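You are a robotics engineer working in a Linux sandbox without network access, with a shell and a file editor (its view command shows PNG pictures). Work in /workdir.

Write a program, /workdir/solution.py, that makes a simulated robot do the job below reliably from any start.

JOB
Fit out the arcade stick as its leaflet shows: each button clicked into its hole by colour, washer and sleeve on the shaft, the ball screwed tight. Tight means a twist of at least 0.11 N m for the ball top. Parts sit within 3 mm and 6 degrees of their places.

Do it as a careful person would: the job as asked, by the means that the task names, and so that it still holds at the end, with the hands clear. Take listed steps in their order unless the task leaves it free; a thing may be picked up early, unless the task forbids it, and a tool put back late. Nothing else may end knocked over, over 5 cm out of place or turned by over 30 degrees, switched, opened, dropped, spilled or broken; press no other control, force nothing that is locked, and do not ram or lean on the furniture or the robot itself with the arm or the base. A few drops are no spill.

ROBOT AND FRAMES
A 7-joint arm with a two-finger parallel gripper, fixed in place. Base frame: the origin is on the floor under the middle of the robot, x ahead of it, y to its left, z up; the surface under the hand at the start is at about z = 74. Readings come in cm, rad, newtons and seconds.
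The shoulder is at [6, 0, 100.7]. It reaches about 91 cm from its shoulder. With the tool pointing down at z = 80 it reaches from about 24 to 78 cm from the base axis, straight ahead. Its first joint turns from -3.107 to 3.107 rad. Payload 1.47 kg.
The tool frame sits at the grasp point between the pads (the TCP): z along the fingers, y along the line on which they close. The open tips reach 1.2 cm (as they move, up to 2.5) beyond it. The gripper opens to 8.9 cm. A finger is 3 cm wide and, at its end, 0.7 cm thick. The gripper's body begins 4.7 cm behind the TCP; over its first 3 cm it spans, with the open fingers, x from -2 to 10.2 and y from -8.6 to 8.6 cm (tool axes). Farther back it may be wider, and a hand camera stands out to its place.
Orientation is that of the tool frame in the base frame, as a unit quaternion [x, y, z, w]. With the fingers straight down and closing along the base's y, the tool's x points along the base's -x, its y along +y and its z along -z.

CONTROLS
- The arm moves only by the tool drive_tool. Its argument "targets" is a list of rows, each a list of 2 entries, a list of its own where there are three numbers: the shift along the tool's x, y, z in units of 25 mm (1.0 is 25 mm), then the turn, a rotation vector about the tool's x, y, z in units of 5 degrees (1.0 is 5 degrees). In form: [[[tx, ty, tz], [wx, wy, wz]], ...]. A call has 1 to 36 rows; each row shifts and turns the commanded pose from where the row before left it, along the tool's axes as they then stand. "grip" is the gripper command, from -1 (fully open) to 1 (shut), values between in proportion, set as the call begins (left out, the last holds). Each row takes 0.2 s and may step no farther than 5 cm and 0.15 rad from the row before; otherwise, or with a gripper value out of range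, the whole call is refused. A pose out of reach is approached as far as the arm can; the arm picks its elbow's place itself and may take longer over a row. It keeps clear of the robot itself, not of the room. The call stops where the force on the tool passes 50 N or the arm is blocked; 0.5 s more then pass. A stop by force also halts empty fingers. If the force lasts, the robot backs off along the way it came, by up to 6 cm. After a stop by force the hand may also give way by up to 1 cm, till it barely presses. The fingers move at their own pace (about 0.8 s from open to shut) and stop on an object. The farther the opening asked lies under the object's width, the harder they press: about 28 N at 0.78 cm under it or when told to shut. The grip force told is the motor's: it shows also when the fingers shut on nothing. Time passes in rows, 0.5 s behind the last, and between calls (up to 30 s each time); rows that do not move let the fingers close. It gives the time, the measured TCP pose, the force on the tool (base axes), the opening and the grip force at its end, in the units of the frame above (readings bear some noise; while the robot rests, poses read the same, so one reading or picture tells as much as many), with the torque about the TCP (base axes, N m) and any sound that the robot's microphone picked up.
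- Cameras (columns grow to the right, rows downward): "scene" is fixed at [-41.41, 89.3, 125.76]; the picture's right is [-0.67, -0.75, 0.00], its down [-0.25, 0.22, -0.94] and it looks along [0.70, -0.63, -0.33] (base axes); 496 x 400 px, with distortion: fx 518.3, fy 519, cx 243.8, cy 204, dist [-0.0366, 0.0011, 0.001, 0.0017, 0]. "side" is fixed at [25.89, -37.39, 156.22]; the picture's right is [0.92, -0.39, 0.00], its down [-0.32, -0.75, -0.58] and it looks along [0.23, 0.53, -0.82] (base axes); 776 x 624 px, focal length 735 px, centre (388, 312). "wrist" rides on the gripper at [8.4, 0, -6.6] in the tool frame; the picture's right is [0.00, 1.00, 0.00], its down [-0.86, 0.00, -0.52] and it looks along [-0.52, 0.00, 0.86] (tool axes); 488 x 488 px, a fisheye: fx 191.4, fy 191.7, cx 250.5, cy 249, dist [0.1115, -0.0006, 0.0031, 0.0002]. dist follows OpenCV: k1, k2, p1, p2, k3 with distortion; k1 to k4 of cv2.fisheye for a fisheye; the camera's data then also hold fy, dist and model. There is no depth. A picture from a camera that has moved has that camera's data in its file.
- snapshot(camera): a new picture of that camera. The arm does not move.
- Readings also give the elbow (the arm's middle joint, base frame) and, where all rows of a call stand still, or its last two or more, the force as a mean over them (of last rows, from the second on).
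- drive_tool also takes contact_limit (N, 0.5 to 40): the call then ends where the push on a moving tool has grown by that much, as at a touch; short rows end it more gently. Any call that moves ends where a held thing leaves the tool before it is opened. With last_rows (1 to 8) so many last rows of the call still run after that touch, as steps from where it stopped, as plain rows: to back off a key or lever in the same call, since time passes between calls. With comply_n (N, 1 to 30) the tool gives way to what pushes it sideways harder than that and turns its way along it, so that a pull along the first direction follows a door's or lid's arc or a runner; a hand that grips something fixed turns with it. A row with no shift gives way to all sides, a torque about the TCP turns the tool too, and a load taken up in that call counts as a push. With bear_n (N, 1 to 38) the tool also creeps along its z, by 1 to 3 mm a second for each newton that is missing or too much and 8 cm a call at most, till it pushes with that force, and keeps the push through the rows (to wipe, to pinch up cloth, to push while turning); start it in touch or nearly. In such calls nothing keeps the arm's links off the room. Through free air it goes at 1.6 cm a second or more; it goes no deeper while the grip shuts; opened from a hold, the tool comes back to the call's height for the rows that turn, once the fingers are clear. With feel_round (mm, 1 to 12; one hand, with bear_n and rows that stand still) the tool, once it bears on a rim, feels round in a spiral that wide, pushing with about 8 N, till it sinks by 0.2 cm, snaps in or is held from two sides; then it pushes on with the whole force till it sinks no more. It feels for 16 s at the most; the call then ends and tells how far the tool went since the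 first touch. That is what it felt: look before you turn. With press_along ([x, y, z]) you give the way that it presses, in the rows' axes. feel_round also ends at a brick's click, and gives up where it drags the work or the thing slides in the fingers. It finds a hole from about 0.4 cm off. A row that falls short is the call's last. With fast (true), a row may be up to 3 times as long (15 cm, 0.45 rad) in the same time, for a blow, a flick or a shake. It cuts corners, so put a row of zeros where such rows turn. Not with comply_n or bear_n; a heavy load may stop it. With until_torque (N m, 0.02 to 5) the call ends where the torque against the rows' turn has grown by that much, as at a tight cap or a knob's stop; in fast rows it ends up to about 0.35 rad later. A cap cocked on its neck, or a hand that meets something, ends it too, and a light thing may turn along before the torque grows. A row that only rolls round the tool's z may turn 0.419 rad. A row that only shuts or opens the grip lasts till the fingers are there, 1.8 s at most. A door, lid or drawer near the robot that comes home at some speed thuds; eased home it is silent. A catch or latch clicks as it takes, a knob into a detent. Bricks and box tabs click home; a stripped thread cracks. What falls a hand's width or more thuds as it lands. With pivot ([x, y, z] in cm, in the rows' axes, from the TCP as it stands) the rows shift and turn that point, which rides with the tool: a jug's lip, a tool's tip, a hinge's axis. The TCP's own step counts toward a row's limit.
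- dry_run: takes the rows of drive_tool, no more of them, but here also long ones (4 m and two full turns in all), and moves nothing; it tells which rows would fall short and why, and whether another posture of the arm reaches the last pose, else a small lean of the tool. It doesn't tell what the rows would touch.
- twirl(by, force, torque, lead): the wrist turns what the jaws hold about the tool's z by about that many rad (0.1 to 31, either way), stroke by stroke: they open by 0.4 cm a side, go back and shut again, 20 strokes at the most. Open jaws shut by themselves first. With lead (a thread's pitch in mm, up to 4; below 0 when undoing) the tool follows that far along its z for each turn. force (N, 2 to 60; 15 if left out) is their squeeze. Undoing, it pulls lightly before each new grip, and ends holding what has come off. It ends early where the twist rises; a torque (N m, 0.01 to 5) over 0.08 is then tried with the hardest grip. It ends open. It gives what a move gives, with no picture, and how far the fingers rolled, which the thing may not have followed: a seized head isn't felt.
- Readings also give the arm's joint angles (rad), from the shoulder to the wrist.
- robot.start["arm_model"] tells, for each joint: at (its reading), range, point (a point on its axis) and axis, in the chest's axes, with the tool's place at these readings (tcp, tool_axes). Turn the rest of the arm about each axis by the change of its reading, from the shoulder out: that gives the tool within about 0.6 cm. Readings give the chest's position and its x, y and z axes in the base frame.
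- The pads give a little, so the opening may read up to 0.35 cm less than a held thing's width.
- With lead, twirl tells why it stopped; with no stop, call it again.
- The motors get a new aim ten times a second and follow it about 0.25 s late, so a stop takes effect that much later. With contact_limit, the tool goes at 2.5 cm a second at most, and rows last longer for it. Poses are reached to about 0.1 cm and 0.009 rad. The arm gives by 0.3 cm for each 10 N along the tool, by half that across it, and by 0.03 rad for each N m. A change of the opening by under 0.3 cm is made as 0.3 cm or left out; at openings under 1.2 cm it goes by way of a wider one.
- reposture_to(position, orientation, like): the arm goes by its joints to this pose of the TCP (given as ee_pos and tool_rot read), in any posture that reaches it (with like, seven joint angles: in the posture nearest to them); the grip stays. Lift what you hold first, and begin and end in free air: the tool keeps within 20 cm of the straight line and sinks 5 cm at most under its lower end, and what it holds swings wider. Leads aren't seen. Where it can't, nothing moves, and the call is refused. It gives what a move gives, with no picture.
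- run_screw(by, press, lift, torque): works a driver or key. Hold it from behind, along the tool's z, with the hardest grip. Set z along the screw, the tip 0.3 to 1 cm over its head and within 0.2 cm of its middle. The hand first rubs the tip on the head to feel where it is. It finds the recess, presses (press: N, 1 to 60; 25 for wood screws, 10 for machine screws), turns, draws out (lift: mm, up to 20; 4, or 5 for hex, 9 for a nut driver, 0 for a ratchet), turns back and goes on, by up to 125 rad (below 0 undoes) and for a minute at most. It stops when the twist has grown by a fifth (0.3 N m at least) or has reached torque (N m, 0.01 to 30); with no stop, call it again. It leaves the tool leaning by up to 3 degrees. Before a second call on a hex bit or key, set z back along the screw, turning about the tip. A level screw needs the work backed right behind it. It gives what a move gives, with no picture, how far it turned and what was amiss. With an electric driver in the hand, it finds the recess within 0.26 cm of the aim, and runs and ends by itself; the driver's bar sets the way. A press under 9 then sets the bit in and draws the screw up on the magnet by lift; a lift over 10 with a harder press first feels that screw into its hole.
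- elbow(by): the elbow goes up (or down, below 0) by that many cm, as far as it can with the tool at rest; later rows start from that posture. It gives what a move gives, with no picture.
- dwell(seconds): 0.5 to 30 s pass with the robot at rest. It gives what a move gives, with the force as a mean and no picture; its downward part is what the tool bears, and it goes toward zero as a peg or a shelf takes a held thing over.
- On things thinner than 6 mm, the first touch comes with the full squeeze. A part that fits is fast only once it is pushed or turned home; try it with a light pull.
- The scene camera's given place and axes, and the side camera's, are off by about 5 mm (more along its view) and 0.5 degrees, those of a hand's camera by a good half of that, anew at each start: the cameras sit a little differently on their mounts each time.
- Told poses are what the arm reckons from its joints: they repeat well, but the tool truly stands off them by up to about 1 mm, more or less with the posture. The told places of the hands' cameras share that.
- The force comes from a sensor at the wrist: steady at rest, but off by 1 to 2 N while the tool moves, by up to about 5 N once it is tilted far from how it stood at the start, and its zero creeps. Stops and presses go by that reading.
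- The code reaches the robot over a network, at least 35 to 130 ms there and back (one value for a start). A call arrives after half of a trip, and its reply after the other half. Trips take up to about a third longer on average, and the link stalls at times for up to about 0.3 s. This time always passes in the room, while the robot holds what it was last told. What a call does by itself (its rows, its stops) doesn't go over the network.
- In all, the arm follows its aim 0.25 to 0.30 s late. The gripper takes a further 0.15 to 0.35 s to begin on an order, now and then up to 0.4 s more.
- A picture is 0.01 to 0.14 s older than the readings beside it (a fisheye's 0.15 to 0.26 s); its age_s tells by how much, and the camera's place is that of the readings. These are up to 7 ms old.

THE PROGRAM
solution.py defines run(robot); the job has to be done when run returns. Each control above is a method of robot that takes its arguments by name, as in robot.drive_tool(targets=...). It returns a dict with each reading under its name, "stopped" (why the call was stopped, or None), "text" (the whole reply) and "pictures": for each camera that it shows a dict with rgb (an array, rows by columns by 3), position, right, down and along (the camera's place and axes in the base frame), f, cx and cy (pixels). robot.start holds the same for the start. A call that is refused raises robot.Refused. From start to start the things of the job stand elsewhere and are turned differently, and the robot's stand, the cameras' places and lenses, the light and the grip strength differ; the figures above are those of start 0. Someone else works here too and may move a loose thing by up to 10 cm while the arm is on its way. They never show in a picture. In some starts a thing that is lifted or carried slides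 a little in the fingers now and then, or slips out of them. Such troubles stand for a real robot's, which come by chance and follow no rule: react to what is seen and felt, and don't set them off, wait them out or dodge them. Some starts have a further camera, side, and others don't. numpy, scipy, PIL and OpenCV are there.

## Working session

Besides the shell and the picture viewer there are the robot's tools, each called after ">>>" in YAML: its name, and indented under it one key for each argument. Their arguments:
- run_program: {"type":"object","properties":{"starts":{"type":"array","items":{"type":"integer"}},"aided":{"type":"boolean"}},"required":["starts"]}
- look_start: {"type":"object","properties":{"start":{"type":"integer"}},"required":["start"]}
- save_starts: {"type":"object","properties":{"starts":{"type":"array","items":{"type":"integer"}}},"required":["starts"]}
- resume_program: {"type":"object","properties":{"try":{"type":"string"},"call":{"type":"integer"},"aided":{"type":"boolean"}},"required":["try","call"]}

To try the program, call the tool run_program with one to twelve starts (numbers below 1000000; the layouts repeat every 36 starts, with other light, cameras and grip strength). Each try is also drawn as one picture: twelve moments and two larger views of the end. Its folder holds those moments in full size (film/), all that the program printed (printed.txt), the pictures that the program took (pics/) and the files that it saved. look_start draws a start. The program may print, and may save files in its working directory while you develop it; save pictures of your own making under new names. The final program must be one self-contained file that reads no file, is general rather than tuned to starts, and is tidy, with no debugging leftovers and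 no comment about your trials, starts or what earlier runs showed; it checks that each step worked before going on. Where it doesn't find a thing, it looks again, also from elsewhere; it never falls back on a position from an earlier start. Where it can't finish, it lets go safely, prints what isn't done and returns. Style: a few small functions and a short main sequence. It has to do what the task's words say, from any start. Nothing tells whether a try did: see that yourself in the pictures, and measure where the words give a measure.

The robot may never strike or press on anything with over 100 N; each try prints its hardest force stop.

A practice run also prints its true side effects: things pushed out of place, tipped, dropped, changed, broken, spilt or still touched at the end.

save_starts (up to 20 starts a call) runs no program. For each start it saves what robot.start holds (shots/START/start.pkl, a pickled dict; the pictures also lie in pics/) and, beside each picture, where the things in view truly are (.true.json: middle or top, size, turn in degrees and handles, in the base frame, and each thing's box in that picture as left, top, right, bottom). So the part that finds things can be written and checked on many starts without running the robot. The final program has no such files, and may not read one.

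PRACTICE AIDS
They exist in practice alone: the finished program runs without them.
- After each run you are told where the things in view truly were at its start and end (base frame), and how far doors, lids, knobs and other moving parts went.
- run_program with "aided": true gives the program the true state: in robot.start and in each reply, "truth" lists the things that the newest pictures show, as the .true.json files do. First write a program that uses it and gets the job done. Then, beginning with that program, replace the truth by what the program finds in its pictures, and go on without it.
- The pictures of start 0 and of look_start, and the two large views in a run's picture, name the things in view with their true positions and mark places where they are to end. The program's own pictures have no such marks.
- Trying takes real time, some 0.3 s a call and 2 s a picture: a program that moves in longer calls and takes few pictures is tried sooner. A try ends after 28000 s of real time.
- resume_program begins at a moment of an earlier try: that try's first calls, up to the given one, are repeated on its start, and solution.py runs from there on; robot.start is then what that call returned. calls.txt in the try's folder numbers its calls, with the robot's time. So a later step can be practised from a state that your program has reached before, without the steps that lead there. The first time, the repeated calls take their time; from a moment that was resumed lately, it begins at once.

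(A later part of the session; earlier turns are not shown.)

>>> run_program:
  starts: [144,145,146,147,148,149,150,151,152,153,154,155]

```text
start 144: the program ran to its end; ended at 826 s after 462 calls; force stops 0; side effects: none; picture: runs/045_start144/film.png
truly, at the start (base frame, cm): arcade stick case middle [51.1, 18.4, 78.7], turned -97.0 degrees; dust washer middle [49.2, 42.0, 75.3], turned -90.0 degrees; shaft sleeve middle [57.6, 42.3, 75.6], turned -102.0 degrees; red arcade button middle [50.5, -14.0, 75.8], turned -83.0 degrees; yellow arcade button middle [37.0, -8.8, 75.8], turned -83.0 degrees; green arcade button middle [44.2, -14.8, 75.8], turned -83.0 degrees; blue arcade button middle [56.1, -6.5, 75.8], turned -83.0 degrees; blue arcade button middle [37.8, -15.5, 75.8], turned -83.0 degrees; green arcade button middle [49.7, -7.3, 75.8], turned -83.0 degrees; red arcade button middle [43.4, -8.0, 75.8], turned -83.0 degrees; yellow arcade button middle [56.9, -13.3, 75.8], turned -83.0 degrees; small white button middle [36.4, 42.0, 75.8], turned -90.0 degrees; ball top middle [42.6, 42.0, 76.0], turned -90.0 degrees; lever tray middle [46.0, 42.0, 74.6], turned -90.0 degrees; duster middle [70.5, 45.7, 76.1], its own corners [[67.4, 42.1, 74.1], [74.0, 36.8, 74.1], [65.4, 40.6, 74.1], [77.3, 49.4, 74.1]], 18% lying open
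truly, at the end (base frame, cm): arcade stick case middle [51.1, 18.4, 78.7], turned -97.0 degrees; dust washer middle [51.8, 27.6, 79.9], turned -100.0 degrees; shaft sleeve middle [51.8, 27.7, 81.2], turned -173.0 degrees; red arcade button middle [48.7, 11.9, 79.3], turned -52.0 degrees; yellow arcade button middle [47.7, 8.2, 79.3], turned -52.0 degrees; green arcade button middle [49.2, 15.7, 79.3], turned -44.0 degrees; blue arcade button middle [48.2, 19.6, 79.3], turned -51.0 degrees; blue arcade button middle [51.6, 7.7, 79.3], turned -49.0 degrees; green arcade button middle [52.7, 11.4, 79.3], turned -62.0 degrees; red arcade button middle [52.2, 19.1, 79.3], turned -50.0 degrees; yellow arcade button middle [53.1, 15.2, 79.3], turned -51.0 degrees; small white button middle [58.5, 19.4, 79.3], turned -127.0 degrees; ball top middle [51.8, 27.6, 84.1], turned 131.0 degrees; lever tray middle [46.0, 42.0, 74.6], turned -90.0 degrees; leaflet middle [74.7, 10.7, 87.3], turned -89.0 degrees; duster middle [70.5, 45.7, 76.1], its own corners [[67.4, 42.1, 74.1], [74.0, 36.8, 74.1], [65.4, 40.6, 74.1], [77.3, 49.4, 74.1]], 18% lying open
The arcade stick is fitted out.

start 145: the program ran to its end; ended at 768 s after 423 calls; force stops 0; side effects: none; picture: runs/045_start145/film.png
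truly, at the start (base frame, cm): arcade stick case middle [48.5, 8.7, 78.7], turned 93.0 degrees; dust washer middle [49.2, 32.0, 75.3], turned -90.0 degrees; shaft sleeve middle [57.3, 34.3, 75.6], turned 96.0 degrees; red arcade button middle [49.9, -23.8, 75.8], turned -92.0 degrees; yellow arcade button middle [37.3, -16.6, 75.8], turned -92.0 degrees; green arcade button middle [43.5, -23.6, 75.8], turned -92.0 degrees; blue arcade button middle [56.5, -17.2, 75.8], turned -92.0 degrees; blue arcade button middle [37.1, -23.4, 75.8], turned -92.0 degrees; green arcade button middle [50.1, -17.0, 75.8], turned -92.0 degrees; red arcade button middle [43.7, -16.8, 75.8], turned -92.0 degrees; yellow arcade button middle [56.3, -24.0, 75.8], turned -92.0 degrees; small white button middle [36.4, 32.0, 75.8], turned -90.0 degrees; ball top middle [42.6, 32.0, 76.0], turned -90.0 degrees; lever tray middle [46.0, 32.0, 74.6], turned -90.0 degrees
truly, at the end (base frame, cm): arcade stick case middle [48.5, 8.8, 78.7], turned 93.0 degrees; dust washer middle [49.4, -0.5, 79.9], turned -127.0 degrees; shaft sleeve middle [49.5, -0.4, 81.2], turned 71.0 degrees; red arcade button middle [49.8, 15.6, 79.3], turned -47.0 degrees; yellow arcade button middle [50.1, 19.5, 79.3], turned -43.0 degrees; green arcade button middle [50.0, 11.8, 79.3], turned -45.0 degrees; blue arcade button middle [46.1, 19.2, 79.3], turned -50.0 degrees; blue arcade button middle [51.6, 8.1, 79.3], turned -44.0 degrees; green arcade button middle [45.8, 15.4, 79.3], turned -46.0 degrees; red arcade button middle [47.6, 7.9, 79.3], turned -57.0 degrees; yellow arcade button middle [46.0, 11.6, 79.3], turned -51.0 degrees; small white button middle [41.5, 6.5, 79.3], turned -120.0 degrees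; ball top middle [49.5, -0.4, 84.1], turned 99.0 degrees; button tray middle [46.8, -20.3, 74.5], turned -92.0 degrees; leaflet middle [74.9, -7.8, 87.3], turned -84.0 degrees; lever tray middle [46.0, 32.0, 74.6], turned -90.0 degrees
The arcade stick is fitted out.

start 146: the program ran to its end; ended at 820 s after 463 calls; force stops 0; side effects: none; picture: runs/045_start146/film.png
truly, at the start (base frame, cm): arcade stick case middle [48.4, 14.7, 78.7], turned -91.0 degrees; dust washer middle [49.2, 37.0, 75.3], turned -90.0 degrees; shaft sleeve middle [53.3, 38.1, 75.6], turned 95.0 degrees; red arcade button middle [49.2, -17.4, 75.8], turned -90.0 degrees; yellow arcade button middle [36.4, -10.6, 75.8], turned -90.0 degrees; green arcade button middle [42.8, -17.4, 75.8], turned -90.0 degrees; blue arcade button middle [55.6, -10.6, 75.8], turned -90.0 degrees; blue arcade button middle [36.4, -17.4, 75.8], turned -90.0 degrees; green arcade button middle [49.2, -10.6, 75.8], turned -90.0 degrees; red arcade button middle [42.8, -10.6, 75.8], turned -90.0 degrees; yellow arcade button middle [55.6, -17.4, 75.8], turned -90.0 degrees; small white button middle [36.4, 37.0, 75.8], turned -90.0 degrees; ball top middle [42.6, 37.0, 76.0], turned -90.0 degrees; lever tray middle [46.0, 37.0, 74.6], turned -90.0 degrees; duster middle [70.5, 40.7, 76.1], its own corners [[67.4, 37.1, 74.1], [74.0, 31.8, 74.1], [65.4, 35.6, 74.1], [77.3, 44.4, 74.1]], 18% lying open; leaflet middle [73.7, 6.0, 87.3], turned -94.0 degrees
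truly, at the end (base frame, cm): arcade stick case middle [48.4, 14.7, 78.7], turned -91.0 degrees; dust washer middle [48.1, 23.9, 79.9], turned -101.0 degrees; shaft sleeve middle [48.1, 23.9, 81.2], turned 21.0 degrees; red arcade button middle [46.7, 7.9, 79.3], turned -58.0 degrees; yellow arcade button middle [46.1, 4.1, 79.3], turned -66.0 degrees; green arcade button middle [46.7, 11.7, 79.3], turned -47.0 degrees; blue arcade button middle [45.4, 15.5, 79.3], turned -55.0 degrees; blue arcade button middle [50.1, 4.1, 79.3], turned -57.0 degrees; green arcade button middle [50.7, 7.9, 79.3], turned -66.0 degrees; red arcade button middle [49.4, 15.5, 79.3], turned -49.0 degrees; yellow arcade button middle [50.7, 11.7, 79.3], turned -58.0 degrees; small white button middle [55.6, 16.4, 79.3], turned -122.0 degrees; ball top middle [48.1, 23.9, 84.1], turned -109.0 degrees; lever tray middle [46.0, 37.0, 74.6], turned -90.0 degrees; leaflet middle [73.7, 6.0, 87.3], turned -94.0 degrees; duster middle [70.5, 40.7, 76.1], its own corners [[67.4, 37.1, 74.1], [74.0, 31.8, 74.1], [65.4, 35.6, 74.1], [77.3, 44.4, 74.1]], 18% lying open
The arcade stick is fitted out.

start 147: the program ran to its end; ended at 792 s after 450 calls; force stops 0; side effects: none; picture: runs/045_start147/film.png
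truly, at the start (base frame, cm): arcade stick case middle [46.4, 23.7, 78.7], turned -91.0 degrees; dust washer middle [44.2, 47.0, 75.3], turned -90.0 degrees; shaft sleeve middle [50.2, 47.0, 75.6], turned -90.0 degrees; red arcade button middle [44.1, -8.1, 75.8], turned -93.0 degrees; yellow arcade button middle [31.7, -0.7, 75.8], turned -93.0 degrees; green arcade button middle [37.7, -7.8, 75.8], turned -93.0 degrees; blue arcade button middle [50.8, -1.6, 75.8], turned -93.0 degrees; blue arcade button middle [31.3, -7.5, 75.8], turned -93.0 degrees; green arcade button middle [44.4, -1.3, 75.8], turned -93.0 degrees; red arcade button middle [38.1, -1.0, 75.8], turned -93.0 degrees; yellow arcade button middle [50.5, -8.4, 75.8], turned -93.0 degrees; small white button middle [31.4, 47.0, 75.8], turned -90.0 degrees; ball top middle [37.6, 47.0, 76.0], turned -90.0 degrees; button tray middle [41.1, -4.5, 74.5], turned -93.0 degrees
truly, at the end (base frame, cm): arcade stick case middle [46.4, 23.7, 78.7], turned -91.0 degrees; dust washer middle [46.2, 32.9, 79.9], turned -101.0 degrees; shaft sleeve middle [46.2, 32.9, 81.2], turned -131.0 degrees; red arcade button middle [47.4, 24.5, 79.3], turned -54.0 degrees; yellow arcade button middle [44.0, 13.1, 79.3], turned -67.0 degrees; green arcade button middle [44.7, 20.7, 79.3], turned -49.0 degrees; blue arcade button middle [48.0, 13.1, 79.3], turned -70.0 degrees; blue arcade button middle [43.4, 24.6, 79.3], turned -35.0 degrees; green arcade button middle [48.7, 16.8, 79.3], turned -65.0 degrees; red arcade button middle [44.7, 16.9, 79.3], turned -66.0 degrees; yellow arcade button middle [48.7, 20.6, 79.3], turned -59.0 degrees; small white button middle [53.6, 25.3, 79.3], turned -125.0 degrees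; ball top middle [46.2, 32.9, 84.1], turned 129.0 degrees; lever tray middle [41.0, 47.0, 74.6], turned -90.0 degrees; duster middle [65.5, 50.8, 76.1], its own corners [[62.3, 47.1, 74.1], [69.0, 41.8, 74.1], [60.4, 45.6, 74.1], [72.3, 54.4, 74.1]], 18% lying open; leaflet middle [73.7, 12.6, 87.3], turned -79.0 degrees
Trying again: the yellow button is not there at a closer look.
The arcade stick is fitted out.

start 148: the program ran to its end; ended at 907 s after 511 calls; force stops 0; side effects: none; picture: runs/045_start148/film.png
truly, at the start (base frame, cm): arcade stick case middle [24.9, 50.1, 78.7], turned -52.0 degrees; dust washer middle [8.6, 68.0, 75.3], turned -45.0 degrees; shaft sleeve middle [10.8, 80.7, 74.6], turned -165.0 degrees; red arcade button middle [49.3, 29.6, 75.8], turned -39.0 degrees; yellow arcade button middle [35.9, 24.0, 75.8], turned -39.0 degrees; green arcade button middle [45.2, 24.6, 75.8], turned -39.0 degrees; blue arcade button middle [48.1, 38.8, 75.8], turned -39.0 degrees; blue arcade button middle [41.2, 19.7, 75.8], turned -39.0 degrees; green arcade button middle [44.0, 33.9, 75.8], turned -39.0 degrees; red arcade button middle [40.0, 28.9, 75.8], turned -39.0 degrees; yellow arcade button middle [53.3, 34.5, 75.8], turned -39.0 degrees; small white button middle [-0.4, 59.0, 75.8], turned -45.0 degrees; ball top middle [4.0, 63.4, 76.0], turned -45.0 degrees; button tray middle [44.6, 29.3, 74.5], turned -39.0 degrees; leaflet middle [55.1, 57.9, 87.3], turned -38.0 degrees; lever tray middle [6.4, 65.8, 74.6], turned -45.0 degrees
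truly, at the end (base frame, cm): arcade stick case middle [24.9, 50.1, 78.7], turned -52.0 degrees; dust washer middle [18.9, 57.1, 79.9], turned -55.0 degrees; shaft sleeve middle [19.0, 57.1, 81.2], turned -119.0 degrees; red arcade button middle [27.8, 43.7, 79.3], turned -13.0 degrees; yellow arcade button middle [28.6, 49.2, 79.3], turned -13.0 degrees; green arcade button middle [30.9, 46.2, 79.3], turned -7.0 degrees; blue arcade button middle [22.0, 48.9, 79.3], turned -12.0 degrees; blue arcade button middle [32.8, 42.8, 79.3], turned -10.0 degrees; green arcade button middle [25.4, 46.7, 79.3], turned -10.0 degrees; red arcade button middle [25.2, 51.3, 79.3], turned -13.0 degrees; yellow arcade button middle [29.6, 40.3, 79.3], turned -16.0 degrees; small white button middle [29.5, 55.9, 79.3], turned -71.0 degrees; ball top middle [18.9, 57.1, 84.1], turned 179.0 degrees; lever tray middle [6.4, 65.8, 74.6], turned -45.0 degrees; duster middle [21.1, 85.7, 76.1], its own corners [[21.4, 80.9, 74.1], [29.8, 81.9, 74.1], [21.1, 78.5, 74.1], [23.3, 93.1, 74.1]], 18% lying open; leaflet middle [55.1, 57.9, 87.3], turned -38.0 degrees
Trying again: the shaft sleeve is not there at a closer look.
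The arcade stick is fitted out.

start 149: the program ran to its end; ended at 749 s after 422 calls; force stops 0; side effects: none; picture: runs/045_start149/film.png
truly, at the start (base frame, cm): arcade stick case middle [50.3, 13.4, 78.7], turned -87.0 degrees; dust washer middle [49.2, 37.0, 75.3], turned -90.0 degrees; shaft sleeve middle [54.7, 44.6, 75.2], turned 29.0 degrees; red arcade button middle [48.9, -17.3, 75.8], turned -98.0 degrees; yellow arcade button middle [37.3, -8.7, 75.8], turned -98.0 degrees; green arcade button middle [42.6, -16.4, 75.8], turned -98.0 degrees; blue arcade button middle [56.3, -11.5, 75.8], turned -98.0 degrees; blue arcade button middle [36.3, -15.4, 75.8], turned -98.0 degrees; green arcade button middle [49.9, -10.6, 75.8], turned -98.0 degrees; red arcade button middle [43.6, -9.6, 75.8], turned -98.0 degrees; yellow arcade button middle [55.3, -18.2, 75.8], turned -98.0 degrees; small white button middle [36.4, 37.0, 75.8], turned -90.0 degrees; ball top middle [42.6, 37.0, 76.0], turned -90.0 degrees; button tray middle [46.3, -13.5, 74.5], turned -98.0 degrees; battery cell middle [56.3, -34.4, 74.9], turned -90.0 degrees; battery cell middle [60.3, -34.4, 74.9], turned -90.0 degrees
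truly, at the end (base frame, cm): arcade stick case middle [50.3, 13.4, 78.7], turned -87.0 degrees; dust washer middle [49.4, 22.5, 79.9], turned -104.0 degrees; shaft sleeve middle [49.4, 22.5, 81.2], turned 90.0 degrees; red arcade button middle [51.2, 14.2, 79.3], turned -60.0 degrees; yellow arcade button middle [48.6, 2.7, 79.3], turned -79.0 degrees; green arcade button middle [48.8, 10.3, 79.3], turned -60.0 degrees; blue arcade button middle [52.6, 2.9, 79.3], turned -81.0 degrees; blue arcade button middle [47.2, 14.0, 79.3], turned -55.0 degrees; green arcade button middle [53.0, 6.7, 79.3], turned -77.0 degrees; red arcade button middle [49.0, 6.5, 79.3], turned -77.0 degrees; yellow arcade button middle [52.8, 10.5, 79.3], turned -64.0 degrees; small white button middle [57.4, 15.5, 79.3], turned -125.0 degrees; ball top middle [49.4, 22.5, 84.1], turned 131.0 degrees; lever tray middle [46.0, 37.0, 74.6], turned -90.0 degrees; leaflet middle [79.3, 6.3, 87.3], turned -107.0 degrees; duster middle [70.5, 40.8, 76.1], its own corners [[67.3, 37.1, 74.1], [74.0, 31.9, 74.1], [65.4, 35.6, 74.1], [77.3, 44.4, 74.1]], 18% lying open
The arcade stick is fitted out.

start 150: the program ran to its end; ended at 791 s after 433 calls; force stops 0; side effects: none; picture: runs/045_start150/film.png
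truly, at the start (base frame, cm): arcade stick case middle [26.4, 51.2, 78.7], turned -33.0 degrees; dust washer middle [8.6, 68.0, 75.3], turned -45.0 degrees; shaft sleeve middle [8.5, 79.8, 75.2], turned -65.0 degrees; red arcade button middle [49.0, 30.2, 75.8], turned -50.0 degrees; yellow arcade button middle [34.8, 27.2, 75.8], turned -50.0 degrees; green arcade button middle [44.1, 26.1, 75.8], turned -50.0 degrees; blue arcade button middle [49.5, 39.6, 75.8], turned -50.0 degrees; blue arcade button middle [39.2, 22.0, 75.8], turned -50.0 degrees; green arcade button middle [44.6, 35.4, 75.8], turned -50.0 degrees; red arcade button middle [39.7, 31.3, 75.8], turned -50.0 degrees; yellow arcade button middle [53.9, 34.4, 75.8], turned -50.0 degrees; small white button middle [-0.4, 59.0, 75.8], turned -45.0 degrees; ball top middle [4.0, 63.4, 76.0], turned -45.0 degrees; battery cell middle [64.1, 22.6, 74.9], turned -45.0 degrees; button tray middle [44.3, 30.8, 74.5], turned -50.0 degrees; battery cell middle [67.0, 25.4, 74.9], turned -45.0 degrees
truly, at the end (base frame, cm): arcade stick case middle [26.4, 51.2, 78.7], turned -34.0 degrees; dust washer middle [18.5, 56.0, 79.9], turned -56.0 degrees; shaft sleeve middle [18.5, 56.0, 81.2], turned -72.0 degrees; red arcade button middle [26.3, 52.5, 79.3], turned -17.0 degrees; yellow arcade button middle [34.0, 43.5, 79.3], turned -35.0 degrees; green arcade button middle [28.0, 48.2, 79.3], turned -20.0 degrees; blue arcade button middle [36.3, 46.8, 79.3], turned -29.0 degrees; blue arcade button middle [24.1, 49.2, 79.3], turned -16.0 degrees; green arcade button middle [33.4, 49.4, 79.3], turned -31.0 degrees; red arcade button middle [31.2, 46.1, 79.3], turned -31.0 degrees; yellow arcade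 button middle [30.3, 51.6, 79.3], turned -22.0 degrees; small white button middle [28.9, 58.2, 79.3], turned -80.0 degrees; ball top middle [18.5, 56.0, 84.1], turned -164.0 degrees; lever tray middle [6.4, 65.8, 74.6], turned -45.0 degrees; leaflet middle [51.6, 67.5, 87.3], turned -54.0 degrees; duster middle [21.1, 85.7, 76.1], its own corners [[21.4, 80.9, 74.1], [29.8, 81.9, 74.1], [21.1, 78.5, 74.1], [23.3, 93.1, 74.1]], 18% lying open
The arcade stick is fitted out.

start 151: the program ran to its end; ended at 860 s after 463 calls; force stops 0; side effects: none; picture: runs/045_start151/film.png
truly, at the start (base frame, cm): arcade stick case middle [52.0, 24.5, 78.7], turned -92.0 degrees; dust washer middle [49.2, 47.0, 75.3], turned -90.0 degrees; shaft sleeve middle [56.4, 48.5, 75.6], turned -9.0 degrees; red arcade button middle [50.2, -8.5, 75.8], turned -89.0 degrees; yellow arcade button middle [37.3, -1.9, 75.8], turned -89.0 degrees; green arcade button middle [43.8, -8.6, 75.8], turned -89.0 degrees; blue arcade button middle [56.5, -1.6, 75.8], turned -89.0 degrees; blue arcade button middle [37.4, -8.7, 75.8], turned -89.0 degrees; green arcade button middle [50.1, -1.7, 75.8], turned -89.0 degrees; red arcade button middle [43.7, -1.8, 75.8], turned -89.0 degrees; yellow arcade button middle [56.6, -8.4, 75.8], turned -89.0 degrees; small white button middle [36.4, 47.0, 75.8], turned -90.0 degrees; ball top middle [42.6, 47.0, 76.0], turned -90.0 degrees; leaflet middle [75.0, 12.7, 87.3], turned -93.0 degrees; button tray middle [46.9, -5.2, 74.5], turned -89.0 degrees; lever tray middle [46.0, 47.0, 74.6], turned -90.0 degrees
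truly, at the end (base frame, cm): arcade stick case middle [52.0, 24.5, 78.7], turned -92.0 degrees; dust washer middle [51.8, 33.7, 79.9], turned -88.0 degrees; shaft sleeve middle [51.8, 33.7, 81.2], turned -113.0 degrees; red arcade button middle [53.0, 25.3, 79.3], turned -50.0 degrees; yellow arcade button middle [49.5, 14.0, 79.3], turned -68.0 degrees; green arcade button middle [50.3, 21.6, 79.3], turned -50.0 degrees; blue arcade button middle [53.5, 13.9, 79.3], turned -70.0 degrees; blue arcade button middle [49.0, 25.4, 79.3], turned -46.0 degrees; green arcade button middle [54.2, 17.7, 79.3], turned -67.0 degrees; red arcade button middle [50.2, 17.8, 79.3], turned -64.0 degrees; yellow arcade button middle [54.3, 21.5, 79.3], turned -56.0 degrees; small white button middle [59.2, 26.1, 79.3], turned -118.0 degrees; ball top middle [51.8, 33.7, 84.1], turned -107.0 degrees; lever tray middle [46.0, 47.0, 74.6], turned -90.0 degrees; leaflet middle [75.0, 12.7, 87.3], turned -93.0 degrees; duster middle [70.5, 50.8, 76.1], its own corners [[67.3, 47.1, 74.1], [74.0, 41.9, 74.1], [65.4, 45.6, 74.1], [77.3, 54.4, 74.1]], 18% lying open
The arcade stick is fitted out.

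start 152: the program ran to its end; ended at 777 s after 427 calls; force stops 0; side effects: none; picture: runs/045_start152/film.png
truly, at the start (base frame, cm): arcade stick case middle [45.7, 21.9, 78.7], turned -89.0 degrees; dust washer middle [44.2, 47.0, 75.3], turned -90.0 degrees; shaft sleeve middle [51.0, 54.1, 75.2], turned -96.0 degrees; red arcade button middle [44.2, -9.2, 75.8], turned -90.0 degrees; yellow arcade button middle [31.4, -2.5, 75.8], turned -90.0 degrees; green arcade button middle [37.8, -9.3, 75.8], turned -90.0 degrees; blue arcade button middle [50.6, -2.4, 75.8], turned -90.0 degrees; blue arcade button middle [31.4, -9.3, 75.8], turned -90.0 degrees; green arcade button middle [44.2, -2.4, 75.8], turned -90.0 degrees; red arcade button middle [37.8, -2.5, 75.8], turned -90.0 degrees; yellow arcade button middle [50.6, -9.2, 75.8], turned -90.0 degrees; small white button middle [31.4, 47.0, 75.8], turned -90.0 degrees; ball top middle [37.6, 47.0, 76.0], turned -90.0 degrees; button tray middle [41.0, -5.9, 74.5], turned -90.0 degrees; battery cell middle [51.3, -24.4, 74.9], turned -90.0 degrees; battery cell middle [55.3, -24.4, 74.9], turned -90.0 degrees
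truly, at the end (base frame, cm): arcade stick case middle [45.6, 21.9, 78.7], turned -89.0 degrees; dust washer middle [45.1, 31.1, 79.9], turned -102.0 degrees; shaft sleeve middle [45.1, 31.1, 81.2], turned -78.0 degrees; red arcade button middle [46.6, 22.7, 79.3], turned -44.0 degrees; yellow arcade button middle [43.6, 11.3, 79.3], turned -69.0 degrees; green arcade button middle [44.1, 18.9, 79.3], turned -46.0 degrees; blue arcade button middle [47.6, 11.3, 79.3], turned -69.0 degrees; blue arcade button middle [42.6, 22.6, 79.3], turned -42.0 degrees; green arcade button middle [48.1, 15.1, 79.3], turned -66.0 degrees; red arcade button middle [44.1, 15.1, 79.3], turned -63.0 degrees; yellow arcade button middle [48.1, 18.9, 79.3], turned -55.0 degrees; small white button middle [52.8, 23.8, 79.3], turned -128.0 degrees; ball top middle [45.1, 31.1, 84.1], turned 132.0 degrees; lever tray middle [41.0, 47.0, 74.6], turned -90.0 degrees; duster middle [65.5, 50.8, 76.1], its own corners [[62.3, 47.1, 74.1], [69.0, 41.8, 74.1], [60.4, 45.6, 74.1], [72.3, 54.4, 74.1]], 18% lying open; leaflet middle [69.3, 9.8, 87.3], turned -90.0 degrees
The arcade stick is fitted out.

start 153: the program ran to its end; ended at 813 s after 462 calls; force stops 0; side effects: none; picture: runs/045_start153/film.png
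truly, at the start (base frame, cm): arcade stick case middle [43.8, 10.8, 78.7], turned -86.0 degrees; dust washer middle [44.2, 37.0, 75.3], turned -90.0 degrees; shaft sleeve middle [52.5, 36.8, 75.6], turned -111.0 degrees; red arcade button middle [43.9, -18.6, 75.8], turned -86.0 degrees; yellow arcade button middle [30.6, -12.7, 75.8], turned -86.0 degrees; green arcade button middle [37.5, -19.0, 75.8], turned -86.0 degrees; blue arcade button middle [49.8, -11.4, 75.8], turned -86.0 degrees; blue arcade button middle [31.1, -19.5, 75.8], turned -86.0 degrees; green arcade button middle [43.4, -11.8, 75.8], turned -86.0 degrees; red arcade button middle [37.0, -12.3, 75.8], turned -86.0 degrees; yellow arcade button middle [50.2, -18.2, 75.8], turned -86.0 degrees; small white button middle [31.4, 37.0, 75.8], turned -90.0 degrees; ball top middle [37.6, 37.0, 76.0], turned -90.0 degrees; button tray middle [40.4, -15.4, 74.5], turned -86.0 degrees; leaflet middle [69.4, -3.5, 87.3], turned -91.0 degrees
truly, at the end (base frame, cm): arcade stick case middle [43.8, 10.8, 78.7], turned -86.0 degrees; dust washer middle [42.9, 19.9, 79.9], turned -107.0 degrees; shaft sleeve middle [42.9, 20.0, 81.2], turned -30.0 degrees; red arcade button middle [44.8, 11.7, 79.3], turned -44.0 degrees; yellow arcade button middle [42.3, 0.1, 79.3], turned -57.0 degrees; green arcade button middle [42.4, 7.7, 79.3], turned -41.0 degrees; blue arcade button middle [46.3, 0.4, 79.3], turned -68.0 degrees; blue arcade button middle [40.8, 11.4, 79.3], turned -30.0 degrees; green arcade button middle [46.6, 4.2, 79.3], turned -61.0 degrees; red arcade button middle [42.7, 3.9, 79.3], turned -61.0 degrees; yellow arcade button middle [46.4, 8.0, 79.3], turned -56.0 degrees; small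 white button middle [50.9, 13.1, 79.3], turned -128.0 degrees; ball top middle [42.9, 20.0, 84.1], turned 128.0 degrees; lever tray middle [41.0, 37.0, 74.6], turned -90.0 degrees; leaflet middle [69.4, -3.5, 87.3], turned -91.0 degrees; duster middle [65.5, 40.7, 76.1], its own corners [[62.4, 37.1, 74.1], [69.0, 31.8, 74.1], [60.4, 35.6, 74.1], [72.3, 44.4, 74.1]], 18% lying open
The arcade stick is fitted out.

start 154: the program ran to its end; ended at 851 s after 461 calls; force stops 0; side effects: none; picture: runs/045_start154/film.png
truly, at the start (base frame, cm): arcade stick case middle [36.3, 44.7, 78.7], turned -46.0 degrees; dust washer middle [15.7, 61.0, 75.3], turned -45.0 degrees; shaft sleeve middle [17.0, 65.6, 75.6], turned -38.0 degrees; red arcade button middle [56.5, 22.1, 75.8], turned -46.0 degrees; yellow arcade button middle [42.6, 18.1, 75.8], turned -46.0 degrees; green arcade button middle [51.9, 17.7, 75.8], turned -46.0 degrees; blue arcade button middle [56.4, 31.5, 75.8], turned -46.0 degrees; blue arcade button middle [47.3, 13.2, 75.8], turned -46.0 degrees; green arcade button middle [51.8, 27.0, 75.8], turned -46.0 degrees; red arcade button middle [47.2, 22.6, 75.8], turned -46.0 degrees; yellow arcade button middle [61.1, 26.6, 75.8], turned -46.0 degrees; small white button middle [6.6, 51.9, 75.8], turned -45.0 degrees; ball top middle [11.0, 56.3, 76.0], turned -45.0 degrees; lever tray middle [13.4, 58.7, 74.6], turned -45.0 degrees
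truly, at the end (base frame, cm): arcade stick case middle [36.3, 44.6, 78.7], turned -46.0 degrees; dust washer middle [29.6, 51.0, 79.9], turned -59.0 degrees; shaft sleeve middle [29.6, 51.0, 81.2], turned -69.0 degrees; red arcade button middle [36.5, 45.9, 79.3], turned -11.0 degrees; yellow arcade button middle [40.1, 44.1, 79.3], turned -19.0 degrees; green arcade button middle [37.2, 41.4, 79.3], turned -15.0 degrees; blue arcade button middle [33.6, 43.1, 79.3], turned -21.0 degrees; blue arcade button middle [44.9, 38.2, 79.3], turned -20.0 degrees; green arcade button middle [42.7, 41.4, 79.3], turned -28.0 degrees; red arcade button middle [39.8, 38.6, 79.3], turned -25.0 degrees; yellow arcade button middle [42.0, 35.5, 79.3], turned -24.0 degrees; small white button middle [40.2, 50.9, 79.3], turned -82.0 degrees; ball top middle [29.6, 51.0, 84.1], turned -162.0 degrees; lever tray middle [13.4, 58.7, 74.6], turned -45.0 degrees; leaflet middle [62.5, 51.5, 87.3], turned -45.0 degrees; duster middle [28.1, 78.7, 76.1], its own corners [[28.5, 73.8, 74.1], [36.9, 74.8, 74.1], [28.2, 71.5, 74.1], [30.4, 86.0, 74.1]], 18% lying open
The arcade stick is fitted out.

start 155: the program ran to its end; ended at 739 s after 434 calls; force stops 0; side effects: none; picture: runs/045_start155/film.png
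truly, at the start (base frame, cm): arcade stick case middle [51.3, 22.2, 78.7], turned -86.0 degrees; dust washer middle [49.2, 47.0, 75.3], turned -90.0 degrees; shaft sleeve middle [55.9, 42.6, 75.6], turned -80.0 degrees; red arcade button middle [49.2, -7.4, 75.8], turned -90.0 degrees; yellow arcade button middle [36.4, -0.6, 75.8], turned -90.0 degrees; green arcade button middle [42.8, -7.4, 75.8], turned -90.0 degrees; blue arcade button middle [55.6, -0.6, 75.8], turned -90.0 degrees; blue arcade button middle [36.4, -7.4, 75.8], turned -90.0 degrees; green arcade button middle [49.2, -0.6, 75.8], turned -90.0 degrees; red arcade button middle [42.8, -0.6, 75.8], turned -90.0 degrees; yellow arcade button middle [55.6, -7.4, 75.8], turned -90.0 degrees; small white button middle [36.4, 47.0, 75.8], turned -90.0 degrees; ball top middle [42.6, 47.0, 76.0], turned -90.0 degrees; battery cell middle [56.3, -24.4, 74.9], turned -90.0 degrees; battery cell middle [60.3, -24.4, 74.9], turned -90.0 degrees; inner parts tray middle [61.5, -24.4, 74.4], turned -90.0 degrees
truly, at the end (base frame, cm): arcade stick case middle [51.3, 22.2, 78.7], turned -85.0 degrees; dust washer middle [50.2, 31.3, 79.9], turned -102.0 degrees; shaft sleeve middle [50.2, 31.4, 81.2], turned -88.0 degrees; red arcade button middle [52.2, 23.1, 79.3], turned -51.0 degrees; yellow arcade button middle [50.0, 11.5, 79.3], turned -75.0 degrees; green arcade button middle [50.0, 19.1, 79.3], turned -55.0 degrees; blue arcade button middle [53.9, 11.8, 79.3], turned -73.0 degrees; blue arcade button middle [48.3, 22.8, 79.3], turned -48.0 degrees; green arcade button middle [54.2, 15.6, 79.3], turned -72.0 degrees; red arcade button middle [50.3, 15.3, 79.3], turned -74.0 degrees; yellow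 arcade button middle [53.9, 19.4, 79.3], turned -57.0 degrees; small white button middle [58.3, 24.6, 79.3], turned -121.0 degrees; ball top middle [50.2, 31.4, 84.1], turned -105.0 degrees; lever tray middle [46.0, 47.0, 74.6], turned -90.0 degrees; leaflet middle [77.4, 16.5, 87.3], turned -98.0 degrees; duster middle [70.5, 50.7, 76.1], its own corners [[67.4, 47.1, 74.1], [74.0, 41.8, 74.1], [65.4, 45.6, 74.1], [77.3, 54.4, 74.1]], 18% lying open
The arcade stick is fitted out.
```

```bash
cd /workdir && cat > tmp/t70.py <<'E'
import numpy as np,sys
# case x y yaw; washer, sleeve, R Y G B B G R Y, white, ball
D={144:"51.1 18.4 -97 51.8 27.6 51.8 27.7 48.7 11.9 47.7 8.2 49.2 15.7 48.2 19.6 51.6 7.7 52.7 11.4 52.2 19.1 53.1 15.2 58.5 19.4 51.8 27.6",
145:"48.5 8.8 93 49.4 -.5 49.5 -.4 49.8 15.6 50.1 19.5 50 11.8 46.1 19.2 51.6 8.1 45.8 15.4 47.6 7.9 46 11.6 41.5 6.5 49.5 -.4",
146:"48.4 14.7 -91 48.1 23.9 48.1 23.9 46.7 7.9 46.1 4.1 46.7 11.7 45.4 15.5 50.1 4.1 50.7 7.9 49.4 15.5 50.7 11.7 55.6 16.4 48.1 23.9",
147:"46.4 23.7 -91 46.2 32.9 46.2 32.9 47.4 24.5 44 13.1 44.7 20.7 48 13.1 43.4 24.6 48.7 16.8 44.7 16.9 48.7 20.6 53.6 25.3 46.2 32.9",
148:"24.9 50.1 -52 18.9 57.1 19 57.1 27.8 43.7 28.6 49.2 30.9 46.2 22 48.9 32.8 42.8 25.4 46.7 25.2 51.3 29.6 40.3 29.5 55.9 18.9 57.1",
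149:"50.3 13.4 -87 49.4 22.5 49.4 22.5 51.2 14.2 48.6 2.7 48.8 10.3 52.6 2.9 47.2 14 53 6.7 49 6.5 52.8 10.5 57.4 15.5 49.4 22.5",
150:"26.4 51.2 -34 18.5 56 18.5 56 26.3 52.5 34 43.5 28 48.2 36.3 46.8 24.1 49.2 33.4 49.4 31.2 46.1 30.3 51.6 28.9 58.2 18.5 56",
151:"52 24.5 -92 51.8 33.7 51.8 33.7 53 25.3 49.5 14 50.3 21.6 53.5 13.9 49 25.4 54.2 17.7 50.2 17.8 54.3 21.5 59.2 26.1 51.8 33.7",
152:"45.6 21.9 -89 45.1 31.1 45.1 31.1 46.6 22.7 43.6 11.3 44.1 18.9 47.6 11.3 42.6 22.6 48.1 15.1 44.1 15.1 48.1 18.9 52.8 23.8 45.1 31.1",
153:"43.8 10.8 -86 42.9 19.9 42.9 20 44.8 11.7 42.3 .1 42.4 7.7 46.3 .4 40.8 11.4 46.6 4.2 42.7 3.9 46.4 8 50.9 13.1 42.9 20",
154:"36.3 44.6 -46 29.6 51 29.6 51 36.5 45.9 40.1 44.1 37.2 41.4 33.6 43.1 44.9 38.2 42.7 41.4 39.8 38.6 42 35.5 40.2 50.9 29.6 51",
155:"51.3 22.2 -85 50.2 31.3 50.2 31.4 52.2 23.1 50 11.5 50 19.1 53.9 11.8 48.3 22.8 54.2 15.6 50.3 15.3 53.9 19.4 58.3 24.6 50.2 31.4"}
P={'S':[(-9.2,-.4)],'R':[(-.8,1),(6.8,-1.6)],'Y':[(3,2.4),(10.6,-2.2)],'G':[(6.8,2.4),(3,-1.6)],'B':[(10.6,1.8),(-.8,-3)],'W':[(-1.8,7.2)]}
def check(D):
  for s,t in D.items():
    v=np.array(t.split(),float); z=(v[3::2]-v[0]+1j*(v[4::2]-v[1]))*np.exp(-1j*np.radians(v[2]))
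    print(s,'worst offset mm',round(10*max(min(abs(q-complex(*h)) for h in P[k]) for q,k in zip(z,'SSRYGBBGRYWS')),1),end='; ')
if __name__=='__main__': check(D)
E
python tmp/t70.py; ls runs/045_start148
```

```text
144 worst offset mm 1.2; 145 worst offset mm 1.6; 146 worst offset mm 0.9; 147 worst offset mm 0.8; 148 worst offset mm 1.3; 149 worst offset mm 0.8; 150 worst offset mm 1.1; 151 worst offset mm 1.2; 152 worst offset mm 0.6; 153 worst offset mm 1.5; 154 worst offset mm 1.0; 155 worst offset mm 1.2; calls.txt
film
film.png
pics
printed.txt
solution.py
```

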